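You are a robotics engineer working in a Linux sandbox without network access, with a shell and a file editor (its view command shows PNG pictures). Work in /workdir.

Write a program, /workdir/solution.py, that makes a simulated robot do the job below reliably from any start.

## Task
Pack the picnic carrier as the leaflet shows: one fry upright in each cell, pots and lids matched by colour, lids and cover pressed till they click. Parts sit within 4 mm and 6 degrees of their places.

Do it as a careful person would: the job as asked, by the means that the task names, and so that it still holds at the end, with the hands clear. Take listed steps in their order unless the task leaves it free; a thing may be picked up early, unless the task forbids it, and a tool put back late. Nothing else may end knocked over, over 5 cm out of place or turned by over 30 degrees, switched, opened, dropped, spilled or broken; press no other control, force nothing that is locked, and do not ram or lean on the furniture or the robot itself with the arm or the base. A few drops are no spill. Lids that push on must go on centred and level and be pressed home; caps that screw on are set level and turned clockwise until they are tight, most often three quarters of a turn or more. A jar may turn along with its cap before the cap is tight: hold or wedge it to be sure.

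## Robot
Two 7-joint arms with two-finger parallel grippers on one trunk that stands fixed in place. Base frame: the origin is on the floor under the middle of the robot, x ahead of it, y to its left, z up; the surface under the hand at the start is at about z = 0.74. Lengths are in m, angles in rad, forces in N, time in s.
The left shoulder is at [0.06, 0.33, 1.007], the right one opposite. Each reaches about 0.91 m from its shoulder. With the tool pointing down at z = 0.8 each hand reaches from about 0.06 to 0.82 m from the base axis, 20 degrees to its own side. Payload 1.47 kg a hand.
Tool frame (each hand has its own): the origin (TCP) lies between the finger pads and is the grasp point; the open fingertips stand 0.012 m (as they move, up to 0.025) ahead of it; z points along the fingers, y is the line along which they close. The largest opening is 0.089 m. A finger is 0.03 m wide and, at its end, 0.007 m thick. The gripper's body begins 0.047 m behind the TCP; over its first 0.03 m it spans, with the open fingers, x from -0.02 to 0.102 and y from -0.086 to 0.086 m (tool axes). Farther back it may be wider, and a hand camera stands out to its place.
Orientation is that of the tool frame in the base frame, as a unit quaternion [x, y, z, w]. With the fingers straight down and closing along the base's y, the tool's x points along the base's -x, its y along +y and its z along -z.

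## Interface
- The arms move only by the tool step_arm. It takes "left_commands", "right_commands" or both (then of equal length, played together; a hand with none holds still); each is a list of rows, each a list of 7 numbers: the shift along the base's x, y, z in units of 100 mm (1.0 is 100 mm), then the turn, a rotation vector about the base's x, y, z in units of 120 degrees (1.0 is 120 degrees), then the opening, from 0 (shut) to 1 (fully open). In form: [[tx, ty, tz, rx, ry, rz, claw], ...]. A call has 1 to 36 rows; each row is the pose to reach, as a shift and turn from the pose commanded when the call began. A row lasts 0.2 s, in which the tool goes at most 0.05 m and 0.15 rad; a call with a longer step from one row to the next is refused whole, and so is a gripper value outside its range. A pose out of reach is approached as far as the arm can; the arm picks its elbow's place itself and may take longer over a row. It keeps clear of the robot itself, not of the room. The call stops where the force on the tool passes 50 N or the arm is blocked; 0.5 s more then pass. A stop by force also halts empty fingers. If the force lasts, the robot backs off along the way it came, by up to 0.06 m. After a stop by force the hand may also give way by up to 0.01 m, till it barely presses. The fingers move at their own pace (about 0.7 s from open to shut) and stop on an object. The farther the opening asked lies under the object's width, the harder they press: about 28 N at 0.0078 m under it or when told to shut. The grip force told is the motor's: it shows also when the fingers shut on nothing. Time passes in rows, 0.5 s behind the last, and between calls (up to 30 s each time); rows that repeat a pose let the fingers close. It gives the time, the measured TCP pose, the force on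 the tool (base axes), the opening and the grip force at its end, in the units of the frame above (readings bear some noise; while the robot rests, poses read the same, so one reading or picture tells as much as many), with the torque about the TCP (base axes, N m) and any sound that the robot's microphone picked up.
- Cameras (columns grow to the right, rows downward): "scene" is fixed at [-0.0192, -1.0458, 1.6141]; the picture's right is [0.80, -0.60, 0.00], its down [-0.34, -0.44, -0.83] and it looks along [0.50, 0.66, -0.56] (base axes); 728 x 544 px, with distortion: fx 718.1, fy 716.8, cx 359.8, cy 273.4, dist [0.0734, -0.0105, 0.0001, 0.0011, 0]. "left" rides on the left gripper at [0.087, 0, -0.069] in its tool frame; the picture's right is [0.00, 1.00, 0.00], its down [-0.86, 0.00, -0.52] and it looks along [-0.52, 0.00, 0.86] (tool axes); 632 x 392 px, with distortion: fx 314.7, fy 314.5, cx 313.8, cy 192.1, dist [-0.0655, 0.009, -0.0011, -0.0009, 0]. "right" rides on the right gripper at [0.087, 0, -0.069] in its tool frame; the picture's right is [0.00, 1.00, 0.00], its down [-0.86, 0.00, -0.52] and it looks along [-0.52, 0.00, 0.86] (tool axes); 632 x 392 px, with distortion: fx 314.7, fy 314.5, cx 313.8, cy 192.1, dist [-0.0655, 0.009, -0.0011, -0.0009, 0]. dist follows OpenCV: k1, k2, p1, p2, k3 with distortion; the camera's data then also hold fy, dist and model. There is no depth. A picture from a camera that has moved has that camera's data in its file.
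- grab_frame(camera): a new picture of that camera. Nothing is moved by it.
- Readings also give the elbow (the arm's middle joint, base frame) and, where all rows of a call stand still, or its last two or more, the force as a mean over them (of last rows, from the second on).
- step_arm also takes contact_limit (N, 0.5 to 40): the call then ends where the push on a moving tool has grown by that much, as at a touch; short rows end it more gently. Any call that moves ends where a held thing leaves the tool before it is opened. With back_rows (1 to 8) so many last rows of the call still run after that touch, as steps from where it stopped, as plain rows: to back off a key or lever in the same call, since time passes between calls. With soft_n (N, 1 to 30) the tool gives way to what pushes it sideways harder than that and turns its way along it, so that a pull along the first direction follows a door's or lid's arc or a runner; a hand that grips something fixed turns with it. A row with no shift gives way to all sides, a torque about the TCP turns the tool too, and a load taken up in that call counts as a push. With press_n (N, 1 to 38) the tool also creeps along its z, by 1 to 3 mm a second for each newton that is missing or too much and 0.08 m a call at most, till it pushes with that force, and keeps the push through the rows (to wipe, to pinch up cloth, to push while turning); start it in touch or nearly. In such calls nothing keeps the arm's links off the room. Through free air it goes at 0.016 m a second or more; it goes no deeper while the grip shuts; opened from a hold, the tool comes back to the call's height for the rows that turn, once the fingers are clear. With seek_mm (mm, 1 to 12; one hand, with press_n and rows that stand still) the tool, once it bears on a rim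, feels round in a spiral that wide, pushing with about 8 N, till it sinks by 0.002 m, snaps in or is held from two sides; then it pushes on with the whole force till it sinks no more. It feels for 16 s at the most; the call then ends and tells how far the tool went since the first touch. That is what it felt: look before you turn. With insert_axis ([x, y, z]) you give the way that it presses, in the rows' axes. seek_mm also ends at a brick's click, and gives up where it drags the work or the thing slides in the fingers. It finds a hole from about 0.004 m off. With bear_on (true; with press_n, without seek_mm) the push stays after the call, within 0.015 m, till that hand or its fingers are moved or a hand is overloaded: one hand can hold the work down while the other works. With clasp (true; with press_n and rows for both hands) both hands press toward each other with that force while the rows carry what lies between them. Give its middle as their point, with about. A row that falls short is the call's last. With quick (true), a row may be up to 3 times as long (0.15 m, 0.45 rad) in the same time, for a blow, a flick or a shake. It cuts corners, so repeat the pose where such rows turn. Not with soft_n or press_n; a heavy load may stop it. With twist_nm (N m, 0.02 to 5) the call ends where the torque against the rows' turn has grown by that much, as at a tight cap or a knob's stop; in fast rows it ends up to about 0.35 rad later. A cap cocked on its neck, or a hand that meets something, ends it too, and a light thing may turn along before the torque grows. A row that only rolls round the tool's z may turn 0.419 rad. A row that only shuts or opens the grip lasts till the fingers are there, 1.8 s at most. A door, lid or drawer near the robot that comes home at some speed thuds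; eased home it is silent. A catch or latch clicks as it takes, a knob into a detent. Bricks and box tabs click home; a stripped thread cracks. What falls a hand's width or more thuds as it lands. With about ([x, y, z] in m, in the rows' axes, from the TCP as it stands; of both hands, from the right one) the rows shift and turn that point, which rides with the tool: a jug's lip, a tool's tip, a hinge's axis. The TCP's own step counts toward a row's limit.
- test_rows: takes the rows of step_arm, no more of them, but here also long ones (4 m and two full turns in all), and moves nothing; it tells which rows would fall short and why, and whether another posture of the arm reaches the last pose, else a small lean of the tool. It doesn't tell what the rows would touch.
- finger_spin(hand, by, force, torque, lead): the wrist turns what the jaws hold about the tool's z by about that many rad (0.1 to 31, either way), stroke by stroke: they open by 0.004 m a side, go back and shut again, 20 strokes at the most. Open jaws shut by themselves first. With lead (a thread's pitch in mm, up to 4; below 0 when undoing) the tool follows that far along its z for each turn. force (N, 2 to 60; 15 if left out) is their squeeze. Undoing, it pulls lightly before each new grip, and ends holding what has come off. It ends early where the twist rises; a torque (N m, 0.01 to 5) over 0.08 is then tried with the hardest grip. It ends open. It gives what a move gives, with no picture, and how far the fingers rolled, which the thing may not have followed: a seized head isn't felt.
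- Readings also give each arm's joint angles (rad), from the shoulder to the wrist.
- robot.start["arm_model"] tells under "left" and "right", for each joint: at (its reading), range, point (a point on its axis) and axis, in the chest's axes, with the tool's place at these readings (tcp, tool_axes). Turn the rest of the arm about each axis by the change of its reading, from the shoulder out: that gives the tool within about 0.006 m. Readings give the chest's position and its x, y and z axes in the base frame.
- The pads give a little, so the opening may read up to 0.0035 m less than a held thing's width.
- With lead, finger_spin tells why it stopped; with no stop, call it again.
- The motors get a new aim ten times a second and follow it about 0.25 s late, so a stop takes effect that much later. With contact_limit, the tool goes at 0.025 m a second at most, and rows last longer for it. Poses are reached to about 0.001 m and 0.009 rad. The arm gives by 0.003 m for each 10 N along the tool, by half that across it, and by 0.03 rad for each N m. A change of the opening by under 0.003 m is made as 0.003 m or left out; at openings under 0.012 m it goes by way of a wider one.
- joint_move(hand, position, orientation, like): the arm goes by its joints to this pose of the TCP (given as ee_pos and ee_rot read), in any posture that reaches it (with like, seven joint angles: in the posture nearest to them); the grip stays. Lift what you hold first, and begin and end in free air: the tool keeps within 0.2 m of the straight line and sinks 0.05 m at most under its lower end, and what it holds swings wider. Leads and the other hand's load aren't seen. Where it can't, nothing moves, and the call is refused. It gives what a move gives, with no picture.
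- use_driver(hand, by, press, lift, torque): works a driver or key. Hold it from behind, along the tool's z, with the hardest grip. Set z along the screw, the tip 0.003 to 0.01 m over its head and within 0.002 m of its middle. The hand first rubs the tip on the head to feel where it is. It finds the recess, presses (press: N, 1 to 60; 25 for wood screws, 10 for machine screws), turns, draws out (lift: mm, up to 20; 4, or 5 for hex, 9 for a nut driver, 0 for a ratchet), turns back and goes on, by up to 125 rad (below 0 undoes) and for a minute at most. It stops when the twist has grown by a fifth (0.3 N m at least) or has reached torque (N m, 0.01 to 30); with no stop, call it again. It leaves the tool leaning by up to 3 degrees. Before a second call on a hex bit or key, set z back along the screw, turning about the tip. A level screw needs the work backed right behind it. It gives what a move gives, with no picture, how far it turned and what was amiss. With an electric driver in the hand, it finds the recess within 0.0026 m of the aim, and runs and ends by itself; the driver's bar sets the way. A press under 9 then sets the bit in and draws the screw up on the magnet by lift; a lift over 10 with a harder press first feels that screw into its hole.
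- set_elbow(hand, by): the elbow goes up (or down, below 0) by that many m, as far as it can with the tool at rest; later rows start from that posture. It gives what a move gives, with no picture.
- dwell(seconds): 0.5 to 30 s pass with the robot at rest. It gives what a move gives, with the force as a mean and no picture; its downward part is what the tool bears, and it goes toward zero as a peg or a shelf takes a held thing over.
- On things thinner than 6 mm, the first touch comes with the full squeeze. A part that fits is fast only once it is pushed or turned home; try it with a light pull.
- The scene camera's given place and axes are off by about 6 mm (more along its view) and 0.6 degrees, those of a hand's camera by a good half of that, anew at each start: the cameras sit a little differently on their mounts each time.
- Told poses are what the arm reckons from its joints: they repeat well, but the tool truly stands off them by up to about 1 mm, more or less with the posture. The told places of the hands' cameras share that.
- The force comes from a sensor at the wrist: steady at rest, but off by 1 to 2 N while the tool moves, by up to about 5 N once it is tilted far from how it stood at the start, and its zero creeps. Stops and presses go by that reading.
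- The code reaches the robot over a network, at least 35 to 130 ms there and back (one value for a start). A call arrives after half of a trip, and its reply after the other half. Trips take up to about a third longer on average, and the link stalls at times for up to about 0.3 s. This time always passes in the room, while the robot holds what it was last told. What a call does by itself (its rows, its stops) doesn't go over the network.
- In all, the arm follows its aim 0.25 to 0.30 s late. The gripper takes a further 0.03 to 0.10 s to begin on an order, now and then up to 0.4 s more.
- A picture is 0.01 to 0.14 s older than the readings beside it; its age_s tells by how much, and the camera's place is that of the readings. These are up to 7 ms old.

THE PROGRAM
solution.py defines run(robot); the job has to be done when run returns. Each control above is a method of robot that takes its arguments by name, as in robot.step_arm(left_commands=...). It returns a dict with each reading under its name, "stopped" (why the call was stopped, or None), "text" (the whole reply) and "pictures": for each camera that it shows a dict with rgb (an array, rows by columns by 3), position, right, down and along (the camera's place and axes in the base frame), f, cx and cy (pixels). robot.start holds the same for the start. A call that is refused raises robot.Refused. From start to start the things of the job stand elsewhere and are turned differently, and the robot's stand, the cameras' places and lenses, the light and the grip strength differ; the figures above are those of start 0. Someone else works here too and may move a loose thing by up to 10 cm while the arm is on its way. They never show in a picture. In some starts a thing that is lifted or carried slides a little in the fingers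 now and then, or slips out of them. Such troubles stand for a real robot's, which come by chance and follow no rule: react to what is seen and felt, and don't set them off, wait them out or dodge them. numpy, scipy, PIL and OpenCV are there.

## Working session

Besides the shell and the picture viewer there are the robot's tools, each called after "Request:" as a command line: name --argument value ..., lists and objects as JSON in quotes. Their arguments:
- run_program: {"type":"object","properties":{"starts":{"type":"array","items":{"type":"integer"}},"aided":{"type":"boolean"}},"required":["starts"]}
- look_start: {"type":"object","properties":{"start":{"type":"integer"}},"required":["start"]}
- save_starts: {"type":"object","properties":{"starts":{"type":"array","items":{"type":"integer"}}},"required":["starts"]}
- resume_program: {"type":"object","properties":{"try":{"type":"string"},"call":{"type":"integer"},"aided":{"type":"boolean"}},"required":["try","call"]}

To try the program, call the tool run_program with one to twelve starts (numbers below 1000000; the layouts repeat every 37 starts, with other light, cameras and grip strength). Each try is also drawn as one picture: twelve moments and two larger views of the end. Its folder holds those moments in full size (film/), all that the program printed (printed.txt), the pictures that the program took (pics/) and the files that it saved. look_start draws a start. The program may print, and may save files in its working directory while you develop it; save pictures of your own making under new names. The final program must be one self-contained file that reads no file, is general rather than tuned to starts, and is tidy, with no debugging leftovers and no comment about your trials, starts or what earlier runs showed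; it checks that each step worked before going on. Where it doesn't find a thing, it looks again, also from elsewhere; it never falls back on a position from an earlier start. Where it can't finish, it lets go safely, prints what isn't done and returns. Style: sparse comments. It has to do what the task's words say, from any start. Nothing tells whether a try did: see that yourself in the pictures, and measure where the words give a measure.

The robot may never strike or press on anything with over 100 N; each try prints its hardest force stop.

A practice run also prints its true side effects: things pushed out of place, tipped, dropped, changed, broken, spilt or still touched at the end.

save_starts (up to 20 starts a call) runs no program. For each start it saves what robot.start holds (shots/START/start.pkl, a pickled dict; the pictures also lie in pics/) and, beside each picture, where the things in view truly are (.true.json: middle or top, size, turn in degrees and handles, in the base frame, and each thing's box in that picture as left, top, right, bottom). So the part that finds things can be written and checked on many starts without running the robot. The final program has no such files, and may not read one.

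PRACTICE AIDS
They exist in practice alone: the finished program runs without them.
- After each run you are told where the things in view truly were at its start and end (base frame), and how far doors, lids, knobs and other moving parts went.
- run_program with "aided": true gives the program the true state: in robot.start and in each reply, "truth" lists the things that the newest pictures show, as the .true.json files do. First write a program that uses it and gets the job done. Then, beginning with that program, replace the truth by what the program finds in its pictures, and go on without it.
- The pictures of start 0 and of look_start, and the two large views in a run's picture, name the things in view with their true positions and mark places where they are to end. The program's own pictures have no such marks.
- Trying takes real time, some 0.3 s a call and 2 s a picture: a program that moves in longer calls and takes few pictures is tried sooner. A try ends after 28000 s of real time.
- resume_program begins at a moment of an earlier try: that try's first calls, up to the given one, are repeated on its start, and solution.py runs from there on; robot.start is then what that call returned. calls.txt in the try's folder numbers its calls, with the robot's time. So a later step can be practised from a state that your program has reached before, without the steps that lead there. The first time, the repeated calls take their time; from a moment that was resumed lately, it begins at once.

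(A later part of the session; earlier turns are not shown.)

```bash
cd /workdir && ls && ls src dev tmp && wc -l src/* dev/*
```

```text
dev
pics
runs
shots
solution.py
src
start0
tmp
dev:
arm1.py
build.py
cam.py
close0.pkl
collect.py
data.py
exp_common.py
geo.py
grip.pkl
lib0.py
m_base.py
m_grip.py
m_holder.py
m_leftbase.py
m_rest.py
m_rest2.py
m_rest3.py
m_rest4.py
montage.py
off.py
showpk.py
sift_ba.py
truth.py

src:
10_geometry.py
20_vision.py

tmp:
b.pkl
base.png
col.py
cover.png
fries.png
h.pkl
holder.png
ice.png
lib.py
m.png
m1.png
m2.png
mount0.pkl
pots.png
rack.png
reach.py
t1.py
     251 src/10_geometry.py
     329 src/20_vision.py
      74 dev/arm1.py
       2 dev/build.py
      25 dev/cam.py
   77545 dev/close0.pkl
      98 dev/collect.py
      14 dev/data.py
      84 dev/exp_common.py
     120 dev/geo.py
   17011 dev/grip.pkl
      55 dev/lib0.py
      31 dev/m_base.py
      19 dev/m_grip.py
      20 dev/m_holder.py
       5 dev/m_leftbase.py
      41 dev/m_rest.py
      22 dev/m_rest2.py
      43 dev/m_rest3.py
      31 dev/m_rest4.py
      14 dev/montage.py
      25 dev/off.py
       4 dev/showpk.py
      29 dev/sift_ba.py
       7 dev/truth.py
   95899 total
```

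```bash
cd /workdir && cat src/10_geometry.py
```

```text
"""Pack the picnic carrier. Lengths are in mm; poses are 4x4 matrices in the robot's base frame."""
from functools import lru_cache
from itertools import product

import cv2
import numpy as np
from numpy.linalg import inv, norm
from scipy.ndimage import gaussian_filter1d, maximum_filter1d
from scipy.spatial.transform import Rotation

TABLE = 740.5
SPAN = 88.9


class Trouble(Exception):
    """A step did not work out."""


# ---------------------------------------------------------------- geometry

def rot(vector):
    return Rotation.from_rotvec(vector).as_matrix()


def rotvec(R):
    return Rotation.from_matrix(R[:3, :3]).as_rotvec()


def pose(x=0.0, y=0.0, z=0.0, yaw=0.0, pitch=0.0, roll=0.0):
    T = np.eye(4)
    T[:3, :3] = Rotation.from_euler("ZYX", [yaw, pitch, roll], degrees=True).as_matrix()
    T[:3, 3] = x, y, z
    return T


def apply(T, points):
    return np.asarray(points, float) @ T[:3, :3].T + T[:3, 3]


def shifted(T, x=0.0, y=0.0, z=0.0):
    T = T.copy()
    T[:3, 3] += x, y, z
    return T


def twisted(T, twist, about):
    """T shifted by twist[:3] and turned by twist[3:] about a point."""
    M = np.eye(4)
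    M[:3, :3] = rot(twist[3:])
    M[:3, 3] = about + twist[:3] - M[:3, :3] @ about
    return M @ T


def angle(a, b):
    return np.degrees(np.arccos(np.clip(a @ b, -1, 1)))


def block(hx, hy, z0, z1, x=0.0, y=0.0, r=0.0):
    return x, y, hx, hy, z0, z1, r


def drum(r, z0, z1, x=0.0, y=0.0):
    return block(r, r, z0, z1, x, y, r)


def frame(hx, hy, wall, z0, z1):
    w = wall / 2
    return [b for s in (-1, 1) for b in (block(w, hy, z0, z1, x=s * (hx - w)), block(hx, w, z0, z1, y=s * (hy - w)))]


def outline(hx, hy, z, x=0.0, y=0.0, r=0.0):
    """Closed polyline of a level rectangle with rounded corners."""
    arc = np.linspace(0, np.pi / 2, 1 if r == 0 else 4 if r < 12 else 11)
    points = [(x + sx * (hx - r) + r * np.cos(a), y + sy * (hy - r) + r * np.sin(a), z)
              for k, (sx, sy) in enumerate(((1, 1), (-1, 1), (-1, -1), (1, -1))) for a in arc + k * np.pi / 2]
    return np.array(points + points[:1])


def circle(r, z, x=0.0, y=0.0):
    return outline(r, r, z, x, y, r)


def posts(hx, hy, z0, z1):
    return [np.array([(x, y, z0), (x, y, z1)]) for x in (-hx, hx) for y in (-hy, hy)]


def lathe(*profile):
    return np.vstack([circle(r, z) for r, z in profile])


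def pillow(hx, hy, z0, z1, r):
    """Vertices of a box with rounded edges."""
    steps = [(r * (1 - np.sin(a)), r * (1 - np.cos(a))) for a in (0.15, 0.8, np.pi / 2)]
    return np.vstack([outline(hx - i, hy - i, z, r=r - i) for i, d in steps for z in (z0 + d, z1 - d)])


def pieces(line, step):
    """Middles and directions of the short pieces of a polyline."""
    out = []
    for a, b in zip(line[:-1], line[1:]):
        length = norm(b - a)
        if length > 0.01:
            n = int(length / step) + 1
            out += [[*(a + (b - a) * (k + 0.5) / n), *((b - a) / length)] for k in range(n)]
    return np.array(out)


def lattice(xs, ys, zs):
    return np.array(list(product(xs, ys, zs)), float)


SIDES = np.array([(np.cos(a), np.sin(a), 0) for a in np.arange(16) * np.pi / 8 + 1e-6])
PLANES = np.vstack([SIDES, (1e-6, 0, 1), (1e-6, 0, -1)])


class Shape:
    """A rigid thing: its solids, the edges that show, and where it has which colour."""

    def __init__(self, solids, paint, lines=(), hull=None, clear=(), rests=((0, 0),), spin=180, step=5.0):
        self.solids = [*solids, *clear]
        self.colour = next(iter(paint))
        self.paint, self.hull, self.spin, self.step = paint, hull, spin, step
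        self.rests = [pose(pitch=pitch, roll=roll) for pitch, roll in rests]
        self.prisms = [np.vstack([outline(hx, hy, z, x, y, r) for z in (z0, z1)]) for x, y, hx, hy, z0, z1, r in self.solids]
        self.corners = np.vstack(self.prisms)
        self.centre = (self.corners.max(0) + self.corners.min(0)) / 2
        self.half = self.corners.max(0) - self.centre
        self.radius = norm(self.corners - self.centre, axis=1).max()
        self.bounds = np.array([(prism @ PLANES.T).max(0) - 0.35 - 0.02 * solid[6] for prism, solid in zip(self.prisms, solids)])
        lines = [line if isinstance(line, tuple) else (line, self.colour) for line in lines]
        marks = [(pieces(np.array(line, float), max(3.0, self.radius / 16)), colour) for line, colour in lines]
        self.lines = np.vstack([np.zeros((0, 6))] + [m for m, _ in marks])
        self.line_colours = np.array([colour for m, colour in marks for _ in m], "U8")

    def hides(self, T, points, eye):
        """Which points the shape at T hides from the eye."""
        out = np.zeros(len(points), bool)
        back = inv(T)
        start, ray = apply(back, points), apply(back, eye) - apply(back, points)
        ray /= norm(ray, axis=1)[:, None]
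        along = np.maximum(((self.centre - start) * ray).sum(1), 0)
        near = norm(start + ray * along[:, None] - self.centre, axis=1) < self.radius
        rate = (ray[near] @ PLANES.T)[:, None]
        t = (self.bounds - (start[near] @ PLANES.T)[:, None]) / rate
        enter, leave = np.where(rate < 0, t, 0.3).max(2), np.where(rate > 0, t, 1e9).min(2)
        out[near] = (enter < leave).any(1)
        return out

    def resting(self, T, floor):
        return shifted(T, z=floor - apply(T, self.corners)[:, 2].min())

    def twins(self, step=15):
        """Own turns after which the shape looks the same."""
        return [pose(yaw=a) for a in range(0, 360, self.spin or step)]


RINGS = {"white": -55, "purple": 0, "yellow": 55}
LYING = ((0, 0), (0, 90), (0, 180))


def base_shape():
    rings = [(x, 37) for x in RINGS.values()]
    solids = [block(89.8, 70.8, 0, 6), *frame(91, 72, 8, 4, 15.8), *frame(84.3, 65.3, 2, 6, 28),
              block(82, 1.4, 6, 25.5, y=9.6), block(1.4, 36, 6, 25.5, 23.6, -27), block(29, 1.4, 6, 25.5, 53, -16.5),
              drum(22, 6, 24, 53.6, -40.6), *(drum(25.6, 6, 22, x, y) for x, y in rings)]
    lines = [outline(89.9, 70.9, 0), outline(91, 72, 15.8), outline(82.3, 63.3, 28), circle(22, 24, 53.6, -40.6),
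             *((circle(25.6, 22, x, 37), colour) for colour, x in RINGS.items())]
    for s in (-1.4, 1.4):
        lines += [[(-82, 9.6 + s, 25.5), (82, 9.6 + s, 25.5)], [(23.6 + s, -63, 25.5), (23.6 + s, 8, 25.5)],
                  [(26, -16.5 + s, 25.5), (82, -16.5 + s, 25.5)]]
    paint = {"teal": pieces(outline(84, 65, 16), 16)[:, :3]}
    paint.update({colour: circle(23.5, 21, x, 37)[:-1:4] for colour, x in RINGS.items() if colour != "white"})
    return Shape(solids, paint, lines, spin=360, step=9)


def pot_shape(colour):
    profile = (19, 0), (19.8, 2), (21.3, 33), (21.9, 39), (21, 42)
    return Shape([drum(19.5, 0, 20), drum(21.4, 20, 41.5)], {colour: lathe((19.5, 41), (17, 24), (16, 8))[::5]},
                 [circle(18.4, 42)], lathe(*profile), rests=LYING, spin=0)


def lid_shape(colour):
    profile = (25.3, 0.5), (25.3, 10.5), (24.4, 12)
    return Shape([drum(25.3, 0, 11.6)], {colour: lathe((22, 11), (12, 11))[::5]}, [circle(24.4, 12)], lathe(*profile),
                 rests=((0, 0), (0, 180)), spin=0)


def divider_shape(half, slots, mouth):
    lines = [[(x + s, y, mouth), (x + s, y, 25)] for x in slots for s in (-1.7, 1.7) for y in (-1.5, 1.5)]
    lines += [[(-half, y, 50), (half, y, 50)] for y in (-1.5, 1.5)]
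    return Shape([block(half, 1.5, 0, 50)], {"white": lattice(np.linspace(4 - half, half - 4, 6), [0], [5, 18, 32, 46])},
                 lines, lattice([-half, half], [-1.5, 1.5], [0, 50]), rests=((0, 90),), step=4)


BASE = base_shape()
POTS = {colour: pot_shape(colour) for colour in RINGS}
LIDS = {colour: lid_shape(colour) for colour in RINGS}
LONG = divider_shape(47.5, (-16.5, 16.5), 48)
SHORT = divider_shape(31, (0,), 2)
SHAKER = Shape([drum(17, 0, 66)], {"green": lathe((14, 62), (7, 65))[::6], "beige": lathe((12, 12))[::6]},
               [circle(17, 52)], lathe((16.5, 0), (17, 1), (17, 64.5), (16, 66)), rests=LYING, spin=0, step=4)
ICE = Shape([block(27, 10, 0, 62, r=4)], {"blue": lattice([-22, 0, 22], [-6, 6], [6, 31, 56])},
            hull=pillow(27, 10, 0, 62, 4), rests=((0, 0), (0, 90), (90, 0)), step=4)
HOLDER = Shape([block(50, 33.5, 0, 3), *frame(51, 34.5, 2.6, 1, 50)],
               {"red": lattice([-47, -16, 16, 47], [-31, 31], [5, 46])},
               [outline(51, 34.5, 50), outline(48.8, 32.3, 50), outline(50.6, 34.1, 1), *posts(51, 34.5, 4, 50)],
               rests=((0, 0), (0, 90), (90, 0), (0, 180)), step=6)
FRY = Shape([block(10.2, 9.6, 0, 76, r=3)], {"gold": lattice([-6, 6], [-6, 6], [5, 27, 49, 71])},
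            hull=pillow(10.2, 9.6, 0, 76, 3), rests=((0, 90), (0, 0)), spin=90, step=4)
COVER = Shape([block(38.4, 7.5, 82, 104.5, r=2), *frame(89.1, 70.1, 3.1, 0, 11.5)],
              {"teal": np.vstack([lattice(np.linspace(-33, 33, 8), [-4, 4], [97]), pieces(outline(88, 69, 6), 30)[:, :3]])},
              [outline(hx, hx - 19, z) for hx in (89.1, 86) for z in (0, 11.5)], pillow(38.4, 7.5, 82.5, 104.5, 2.5),
              clear=[block(88.7, 69.7, 0, 81.7)], step=5)
RACK = Shape([block(42, 59, 0, 17.5)], {"wood": lattice([-36, 0, 36], [-53, -25, -12, 12, 25, 53], [15])},
             [outline(42, 59, 17.5), outline(42, 59, 0)], step=6)
TRAY = Shape([block(98, 70, 0, 12), *frame(105, 76, 6, 0, 16)], {"steel": pieces(outline(96, 68, 12), 22)[:, :3]},
             [outline(105, 76, 16, r=16)], step=10)
LEAFLET = Shape([block(1, 200, 0, 283)], {"white": lattice([0], np.linspace(-192, 192, 14), [8])},
                [[(0, -200, 283), (0, -200, 0), (0, 200, 0), (0, 200, 283)]], rests=((30, 0),), spin=360, step=12)


def tip_depth(opening):
    return np.interp(opening, [0, 22, 49, 70, 89], [24.5, 25, 23, 18.5, 12])


def gripper(opening):
    """Convex pieces of the hand in its tool frame, each between two rectangles (x0, x1, y0, y1, z); fingers first."""
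    h, tip = opening / 2, tip_depth(opening)
    y, z = (np.interp(opening, [0, 22, 49, 89], v) for v in ([49, 60, 69, 83], [-38, -43, -50, -70]))
    finger = [((-15, 15, h, h + 6.5, tip), (-15, 15, h, h + 6.5, tip - 12)),
              ((-15, 15, h, h + 12, tip - 12), (-15, 15, h, h + 12, tip - 38)),
              ((-15, 15, h, h + 16, tip - 38), (-11, 11, h * 0.5 + 5, y, min(z, tip - 55)))]
    finger += [tuple((x0, x1, -y1, -y0, z) for x0, x1, y0, y1, z in piece) for piece in finger]
    return finger + [((-11, 11, -y, y, min(z, -47)), (-11, 11, -y, y, z - 22)),
                     ((-24, 30, -51, 51, -47), (-37, 37, -45, 45, -150)),
                     ((-57, -30, -16, 16, -78), (-57, -30, -16, 16, -118)),
                     ((90, 100, -16, 16, -62), (72, 113, -16, 16, -82)),
                     ((72, 113, -16, 16, -82), (30, 60, -16, 16, -150)),
                     ((-42, 42, -42, 42, -150), (-48, 48, -48, 48, -260))]


def skin(piece, spacing):
    """Points on the surface of a piece of the hand."""
    (a, b), size = np.array(piece, float), np.abs(np.diff(piece[0][:4]))[::2]
    counts = [int(s / spacing) + 2 for s in (*size, abs(a[4] - b[4]))]
    grid = lattice(*(np.linspace(0, 1, n) for n in counts))
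    u, v, w = grid[((grid == 0) | (grid == 1)).any(1)].T
    x0, x1, y0, y1, z = (a + (b - a) * w[:, None]).T
    return np.c_[x0 + (x1 - x0) * u, y0 + (y1 - y0) * v, z]
```

```bash
cd /workdir && cat src/20_vision.py
```

```text
# ---------------------------------------------------------------- vision

# hue, its tolerance, least and greatest saturation; all against the table's colour
COLOURS = {"red": (2, 16, 0.35, 9), "wood": (54, 9, 0.24, 0.58), "gold": (65, 11, 0.3, 0.7), "yellow": (77, 9, 0.48, 9),
           "beige": (73, 10, 0.22, 0.52), "green": (139, 16, 0.28, 9), "teal": (187, 16, 0.15, 9),
           "steel": (223, 16, 0.12, 0.44), "blue": (223, 15, 0.44, 9), "purple": (302, 22, 0.2, 9)}
RANDOM = np.random.default_rng(1)


def ramp(value, low, high):
    return np.clip((value - low) / (high - low), 0, 1)


class View:
    """An undistorted picture of a hand's camera."""

    def __init__(self, picture, arm):
        self.arm, self.tool, self.opening = arm, arm.T.copy(), arm.width
        self.K = np.array([[picture["f"], 0, picture["cx"]], [0, picture["fy"], picture["cy"]], [0, 0, 1]])
        self.size = picture["rgb"].shape[1::-1]
        maps = cv2.initUndistortRectifyMap(self.K, np.array(picture["dist"], float), None, self.K, self.size, cv2.CV_32F)
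        self.rgb = cv2.remap(picture["rgb"], *maps, cv2.INTER_CUBIC, borderMode=cv2.BORDER_REPLICATE)
        u, _, v = np.linalg.svd(np.array([picture["right"], picture["down"], picture["along"]], float).T)
        self.told = pose(*np.array(picture["position"]) * 1000)
        self.told[:3, :3] = u @ v
        self.cache = {}

    @property
    def T(self):
        return self.told @ self.arm.mount

    def project(self, points):
        q = apply(inv(self.T), points) @ self.K.T
        return q[..., :2] / np.maximum(q[..., 2:], 1.0)

    def scale(self, point):
        """Pixels per mm at a point."""
        return self.K[0, 0] / max(apply(inv(self.T), point)[2], 30)

    def lookup(self, image, uv):
        u, v = (np.clip(uv[..., k] + 0.5, 0, self.size[k] - 1).astype(np.int32) for k in (0, 1))
        return image[v, u]

    def sees(self, uv):
        if "free" not in self.cache:
            free = np.zeros(self.size[::-1], np.uint8)
            free[4:-4, 4:-4] = 1
            for piece in gripper(self.opening)[:6]:
                hull = cv2.convexHull(self.project(apply(self.tool, skin(piece, 999))).astype(np.int32))
                cv2.fillConvexPoly(free, hull, 0)
                cv2.polylines(free, [hull], True, 0, 7)
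            self.cache["free"] = free > 0
        return self.lookup(self.cache["free"], uv)

    def colour(self, name, blur=0):
        """How well each pixel agrees with a named colour, from 0 to 255."""
        if (name, blur) not in self.cache:
            self.cache[name, blur] = cv2.blur(self.colour(name), (2 * blur + 1,) * 2) if blur else self.classify(name)
        return self.cache[name, blur]

    def classify(self, name):
        if "tone" not in self.cache:
            r, g, b = cv2.split(np.log((cv2.GaussianBlur(self.rgb, (0, 0), 0.8) + np.float32(8)) / (self.arm.grey + 8)))
            self.cache["tone"] = np.array([*cv2.cartToPolar(r - g, g - b, angleInDegrees=True), (r + g + b) / 3], np.float16)
        saturation, hue, light = self.cache["tone"].astype(np.float32)
        if name == "white":
            match = ramp(saturation, 0.24, 0.12) * ramp(light, -0.25, 0.3)
        elif name == "table":
            match = ramp(saturation, 0.2, 0.12) * ramp(light, -0.75, -0.55)
        else:
            middle, width, low, high = COLOURS[name]
            match = (ramp(abs((hue - middle + 180) % 360 - 180), 1.4 * width, 0.7 * width)
                     * ramp(saturation, 0.7 * low, 1.1 * low) * ramp(saturation, 1.15 * high, 0.9 * high))
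        return (match * 255).astype(np.uint8)

    def visible(self, points, things):
        seen = self.sees(self.project(points))
        for shape, T in things:
            if seen.any():
                seen[seen] = ~shape.hides(T, points[seen], self.T[:3, 3])
        return seen

    def edges(self, shape, T, others):
        """Visible edge points of a shape with their picture normals, colours, and whether they bound it."""
        points, along = apply(T, shape.lines[:, :3]), shape.lines[:, 3:] @ T[:3, :3].T
        colours, outer = shape.line_colours, np.zeros(len(points), bool)
        if shape.hull is not None:
            cloud = apply(T, shape.hull)
            uv = self.project(cloud)
            order = cv2.convexHull(uv.astype(np.float32), returnPoints=False)[:, 0]
            order = np.r_[order, order[0]]
            way = np.r_[0, np.cumsum(norm(np.diff(uv[order], axis=0), axis=1))]
            count = int(np.clip(way[-1] / 4, 24, 110))
            at = (np.arange(count) + 0.5) / count * way[-1]
            rim, ahead = (np.array([np.interp(at + d, way, c) for c in cloud[order].T]).T for d in (0, 0.05))
            points, along = np.vstack([points, rim]), np.vstack([along, (ahead - rim) / norm(ahead - rim + 1e-9, axis=1)[:, None]])
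            colours, outer = np.r_[colours, [shape.colour] * count], np.r_[outer, np.ones(count, bool)]
        tangent = self.project(points + 0.1 * along) - self.project(points)
        length = norm(tangent, axis=1)
        seen = self.visible(points, others) & (length > 0.015 * self.scale(T[:3, 3]))
        if (seen & ~outer).any():
            seen[seen & ~outer] = ~shape.hides(T, points[seen & ~outer], self.T[:3, 3])
        normals = tangent[seen, ::-1] * (1, -1) / length[seen, None]
        return points[seen], normals, colours[seen], outer[seen]


class Trace:
    """The picture's profiles across the edges that a shape at T would show."""

    def __init__(self, view, shape, T, others, reach):
        self.view = view
        self.points, normals, colours, outer = view.edges(shape, T, others)
        self.offsets = np.arange(-2 * reach, 2 * reach + 1) / 2
        self.count = len(self.points)
        if not self.count:
            return
        uv = view.project(self.points)
        line = uv[:, None] + (np.arange(-2 * reach - 4, 2 * reach + 5) / 2)[:, None] * normals[:, None]
        sideways = normals[:, None, ::-1] * (1.5, -1.5)
        soft = view.rgb.astype(np.float32)
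        profile = sum(cv2.remap(soft, (line + k * sideways).astype(np.float32), None, cv2.INTER_CUBIC,
                                borderMode=cv2.BORDER_REPLICATE) for k in (-1, 0, 1)) / 3
        self.slope = norm(gaussian_filter1d(profile, 1.4, axis=1, order=1), axis=2)[:, 4:-4] * 2
        contrast = self.slope / (profile.mean(2)[:, 4:-4] + 40)
        match = np.zeros(line.shape[:2])
        for name in set(colours):
            own = colours == name
            names = shape.paint if shape is SHAKER else [name]
            match[own] = np.max([view.lookup(view.colour(n), line[own]) for n in names], 0) / 255
        inside, outside = match[:, :-8], match[:, 8:]
        tint = np.where(outer[:, None], 0.35 * inside + 0.65 * ramp(inside - outside, 0, 0.4), np.maximum(inside, outside))
        crest = ramp(self.slope / (maximum_filter1d(self.slope, 5, axis=1) + 1e-6), 0.6, 1)
        self.evidence = crest * contrast ** 2 / (contrast ** 2 + 0.04 ** 2) * (0.45 + 0.55 * tint) * view.sees(line[:, 4:-4])
        local = apply(inv(view.T), self.points)
        flat = normals * np.diag(view.K)[:2]
        self.gain = (np.c_[flat, -(flat * local[:, :2]).sum(1) / local[:, 2]] / local[:, 2:]) @ view.T[:3, :3].T

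    def jacobian(self, about):
        """Pixels along the normals for each unit of a twist about a point."""
        return np.c_[self.gain, np.cross(self.points - about, self.gain)]

    def peaks(self):
        """Offsets of the likeliest edges and their weights."""
        s = self.slope
        merit = self.evidence[:, 1:-1] * (s[:, 1:-1] >= s[:, :-2]) * (s[:, 1:-1] > s[:, 2:])
        merit = merit * np.sqrt(s[:, 1:-1]) * np.exp(-(self.offsets[1:-1] / self.offsets[-1]) ** 2)
        i, j = np.arange(self.count), merit.argmax(1) + 1
        bend = np.minimum(s[i, j - 1] - 2 * s[i, j] + s[i, j + 1], -1e-6)
        return self.offsets[j] + 0.25 * (s[i, j - 1] - s[i, j + 1]) / bend, self.evidence[i, j] * (merit.max(1) > 0)

    def support(self):
        middle = len(self.offsets) // 2
        return self.evidence[:, middle - 1:middle + 2].max(1)


def traces(shape, T, views, others, reach):
    centre = apply(T, shape.centre)
    found = [Trace(v, shape, T, others, int(min(45, 2 + reach * v.scale(centre)))) for v in views]
    return [t for t in found if t.count > 5]


def freedom(shift, turn, axes=np.eye(3)):
    """Twists, as columns, that span how far a pose may be off: mm and degrees along the given axes."""
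    return np.kron(np.eye(2), axes[:3, :3]) * np.r_[np.broadcast_to(shift, 3), np.radians(np.broadcast_to(turn, 3))]


def sweep(shape, T, views, others, spread):
    """Try many poses within the spread and return the one whose edges the pictures bear out best."""
    centre = apply(T, shape.centre)
    reach = 1.3 * (norm(spread[:3], 2) + 0.7 * shape.radius * norm(spread[3:], 2))
    found = traces(shape, T, views, others, reach)
    best = np.zeros(6)
    rates = [t.jacobian(centre) @ spread for t in found]
    for size in (1, 0.4, 0.15) if found else ():
        tries = np.vstack([best, best + RANDOM.uniform(-size, size, (400, 6))])
        merit = 0
        for t, rate in zip(found, rates):
            slop = max(size * np.sqrt((rate ** 2).sum(1).mean()) / 3, 0.7)
            smooth = gaussian_filter1d(maximum_filter1d(t.evidence, 2 * int(slop / 2) + 1, axis=1), slop, axis=1)
            index = np.clip((rate @ tries.T - t.offsets[0]) * 2 + 0.5, 0, len(t.offsets) - 1).astype(int)
            merit = merit + np.take_along_axis(smooth, index, 1).sum(0)
        best = tries[np.argmax(merit * (1 - 0.015 * (tries ** 2).sum(1)))]
    return twisted(T, spread @ best, centre)


def solve(rows, offsets, weights, prior):
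    """Robust least squares for unknowns in units of their spread, which stand at prior."""
    step = np.zeros(len(prior))
    for scale in (3, 1.5, 0.8, 0.5, 0.5):
        w = weights / (1 + ((offsets - rows @ step) / scale) ** 2)
        step = np.linalg.solve((rows.T * w) @ rows + 4 * np.eye(len(prior)), (rows.T * w) @ offsets - 4 * prior)
    return step


def fit(shape, T, views, others, spread):
    """The pose near T that fits the pictures, and how well it does, from 0 to 1."""
    size = 1.0
    while size > 0.15:
        T = sweep(shape, T, views, others, spread * size)
        size *= 0.4
    moved = np.zeros(6)
    for _ in range(2):
        centre = apply(T, shape.centre)
        found = traces(shape, T, views, others, 0)
        if not found:
            return T, 0.0
        offsets, weights = np.hstack([t.peaks() for t in found])
        step = solve(np.vstack([t.jacobian(centre) for t in found]) @ spread, offsets, weights, moved)
        T, moved = twisted(T, spread @ step, centre), moved + step
    return T, quality(shape, T, views, others)


def quality(shape, T, views, others):
    found = traces(shape, T, views, others, 0)
    support = np.hstack([[0] * 4] + [t.support() for t in found]).mean()
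    agree = []
    for name, points in shape.paint.items():
        points = apply(T, points)
        seen = np.hstack([v.lookup(v.colour(name, 1), v.project(points[v.visible(points, others)])) for v in views])
        if len(seen):
            agree += [seen.mean() / 255] * (2 if name == shape.colour else 1)
    return support * ramp(np.mean(agree or [0]), 0, 0.5)


def hunches(shape, views, cells, stances, count):
    """Poses over the cells, in the given stances, at which the colours suggest the shape."""
    def agreement(name, points):
        total, seen = 0.0, 0.0
        for view in views:
            uv = view.project(points)
            sees = view.sees(uv)
            total = total + (view.lookup(view.colour(name, blur[view]), uv) * sees).sum(-1) / 255
            seen = seen + sees.sum(-1)
        return total / (seen + 0.1 * points.shape[-2])

    blur = {v: int(np.clip(0.5 * shape.step * v.scale([*cells.mean(0)[:2], TABLE]), 1, 8)) for v in views}
    found = []
    for stance in stances:
        centre = apply(stance, shape.centre)
        stance = shifted(stance, -centre[0], -centre[1])
        for T in turns(shape, stance):
            paint = {name: apply(T, points) for name, points in shape.paint.items()}
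            main = paint[shape.colour]
            near = cells[agreement(shape.colour, cells[:, None] + main[::len(main) // 3]) > 0.3]
            if not len(near):
                continue
            reach = (shape.half / (abs(SIDES @ T[:3, :3]) + 1e-6)).min(1) + 1.5 * shape.step
            around = SIDES * reach[:, None] + (0, 0, main[:, 2].mean())
            score = np.mean([agreement(name, near[:, None] + p) for name, p in paint.items()], 0)
            score -= 0.6 * agreement(shape.colour, near[:, None] + around)
            found += [(score[i], shifted(T, *near[i])) for i in np.argsort(-score)[:12 * count]]
    best = []
    for _, T in sorted(found, key=lambda f: -f[0]):
        if len(best) < count and all(apart(shape, T, other) > 3 * shape.step for other in best):
            best.append(T)
    return best


def turns(shape, stance):
    upright = abs(stance[2, 2]) > 0.99
    if shape is LEAFLET:
        yaws = np.arange(-24, 25, 4)
    elif upright and not shape.spin:
        yaws = [0]
    else:
        full = shape.spin if upright else 180 if shape in (FRY, ICE) else 360
        yaws = np.linspace(0, full, int(np.radians(full) * shape.radius / shape.step / 2) + 1, endpoint=False)
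    return [pose(yaw=yaw) @ stance for yaw in yaws]


def apart(shape, A, B):
    """Roughly how far the farthest point of a shape lies between two poses that may differ by its symmetry."""
    def turn(k):
        return norm(A[:3, k] - B[:3, k]), norm(A[:3, k] + B[:3, k])

    tilt = min(turn(2)) if shape in (FRY, ICE) else turn(2)[0]
    spin = 0 if shape.spin < 180 else min(turn(0)) if shape.spin == 180 else turn(0)[0]
    return norm(apply(A, shape.centre) - apply(B, shape.centre)) + max(tilt, spin) * shape.radius


def best_views(shape, T, views, count=3):
    def merit(view):
        return view.sees(view.project(apply(T, shape.corners))).mean() ** 2 * view.scale(apply(T, shape.centre)) ** 0.5

    return sorted(views, key=merit, reverse=True)[:count]


def search(shape, views, others, area, stances, count=4, loose=False):
    """Fitted poses of a shape in an area (x0, x1, y0, y1) with their qualities, the best first."""
    cells = lattice(np.arange(*area[:2], shape.step), np.arange(*area[2:], shape.step), [0])
    slop = 1.6 * shape.step
    turn = np.degrees(slop / shape.radius)
    spread = freedom(slop, 2 * turn) if loose else freedom((slop, slop, 1), (0, 0, turn))
    found = [fit(shape, T, best_views(shape, T, views), others, spread) for T in hunches(shape, views, cells, stances, count)]
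    return sorted(found, key=lambda f: -f[1])


def table_grey(views):
    pixels = np.vstack([v.rgb[:240:4, ::4].reshape(-1, 3) for v in views]).astype(np.float32)
    plain = (pixels.min(1) > 50) & (pixels.max(1) < 1.5 * pixels.min(1)) & (pixels[:, 0] > 0.85 * pixels[:, 2])
    return np.median(pixels[plain], 0)


def calibrate(arm, views, T, others):
    """Find how the camera sits on its mount from several views of the base; returns the base's pose and quality."""
    own = [fit(BASE, T, [v], others, freedom((10, 10, 7), (0, 0, 3)))[0] for v in views]
    spread, play, total = freedom((20, 20, 2), (0.3, 0.3, 5)), freedom(10, 1.2), np.zeros(12)
    for _ in range(4):
        rows, offsets, weights, centre = [], [], [], apply(T, BASE.centre)
        for view, at in zip(views, own):
            for t in traces(BASE, at, [view], others, 0):
                offset, weight = t.peaks()
                common = apply(T @ inv(at), t.points)
                offsets.append(offset - ((common - t.points) * t.gain).sum(1))
                weights.append(weight)
                rows.append(np.c_[t.jacobian(centre) @ spread,
                                  -t.jacobian(view.T[:3, 3]) @ np.kron(np.eye(2), view.T[:3, :3]) @ play])
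        if not rows:
            return T, 0.0
        step = solve(np.vstack(rows), np.hstack(offsets), np.hstack(weights), total)
        total += step
        T = twisted(T, spread @ step[:6], centre)
        arm.mount = twisted(arm.mount, np.kron(np.eye(2), arm.mount[:3, :3]) @ play @ step[6:], arm.mount[:3, 3])
        own = [T] * len(views)
    for view in views:
        view.cache.clear()
    return T, min(quality(BASE, T, [v], others) for v in views)
```

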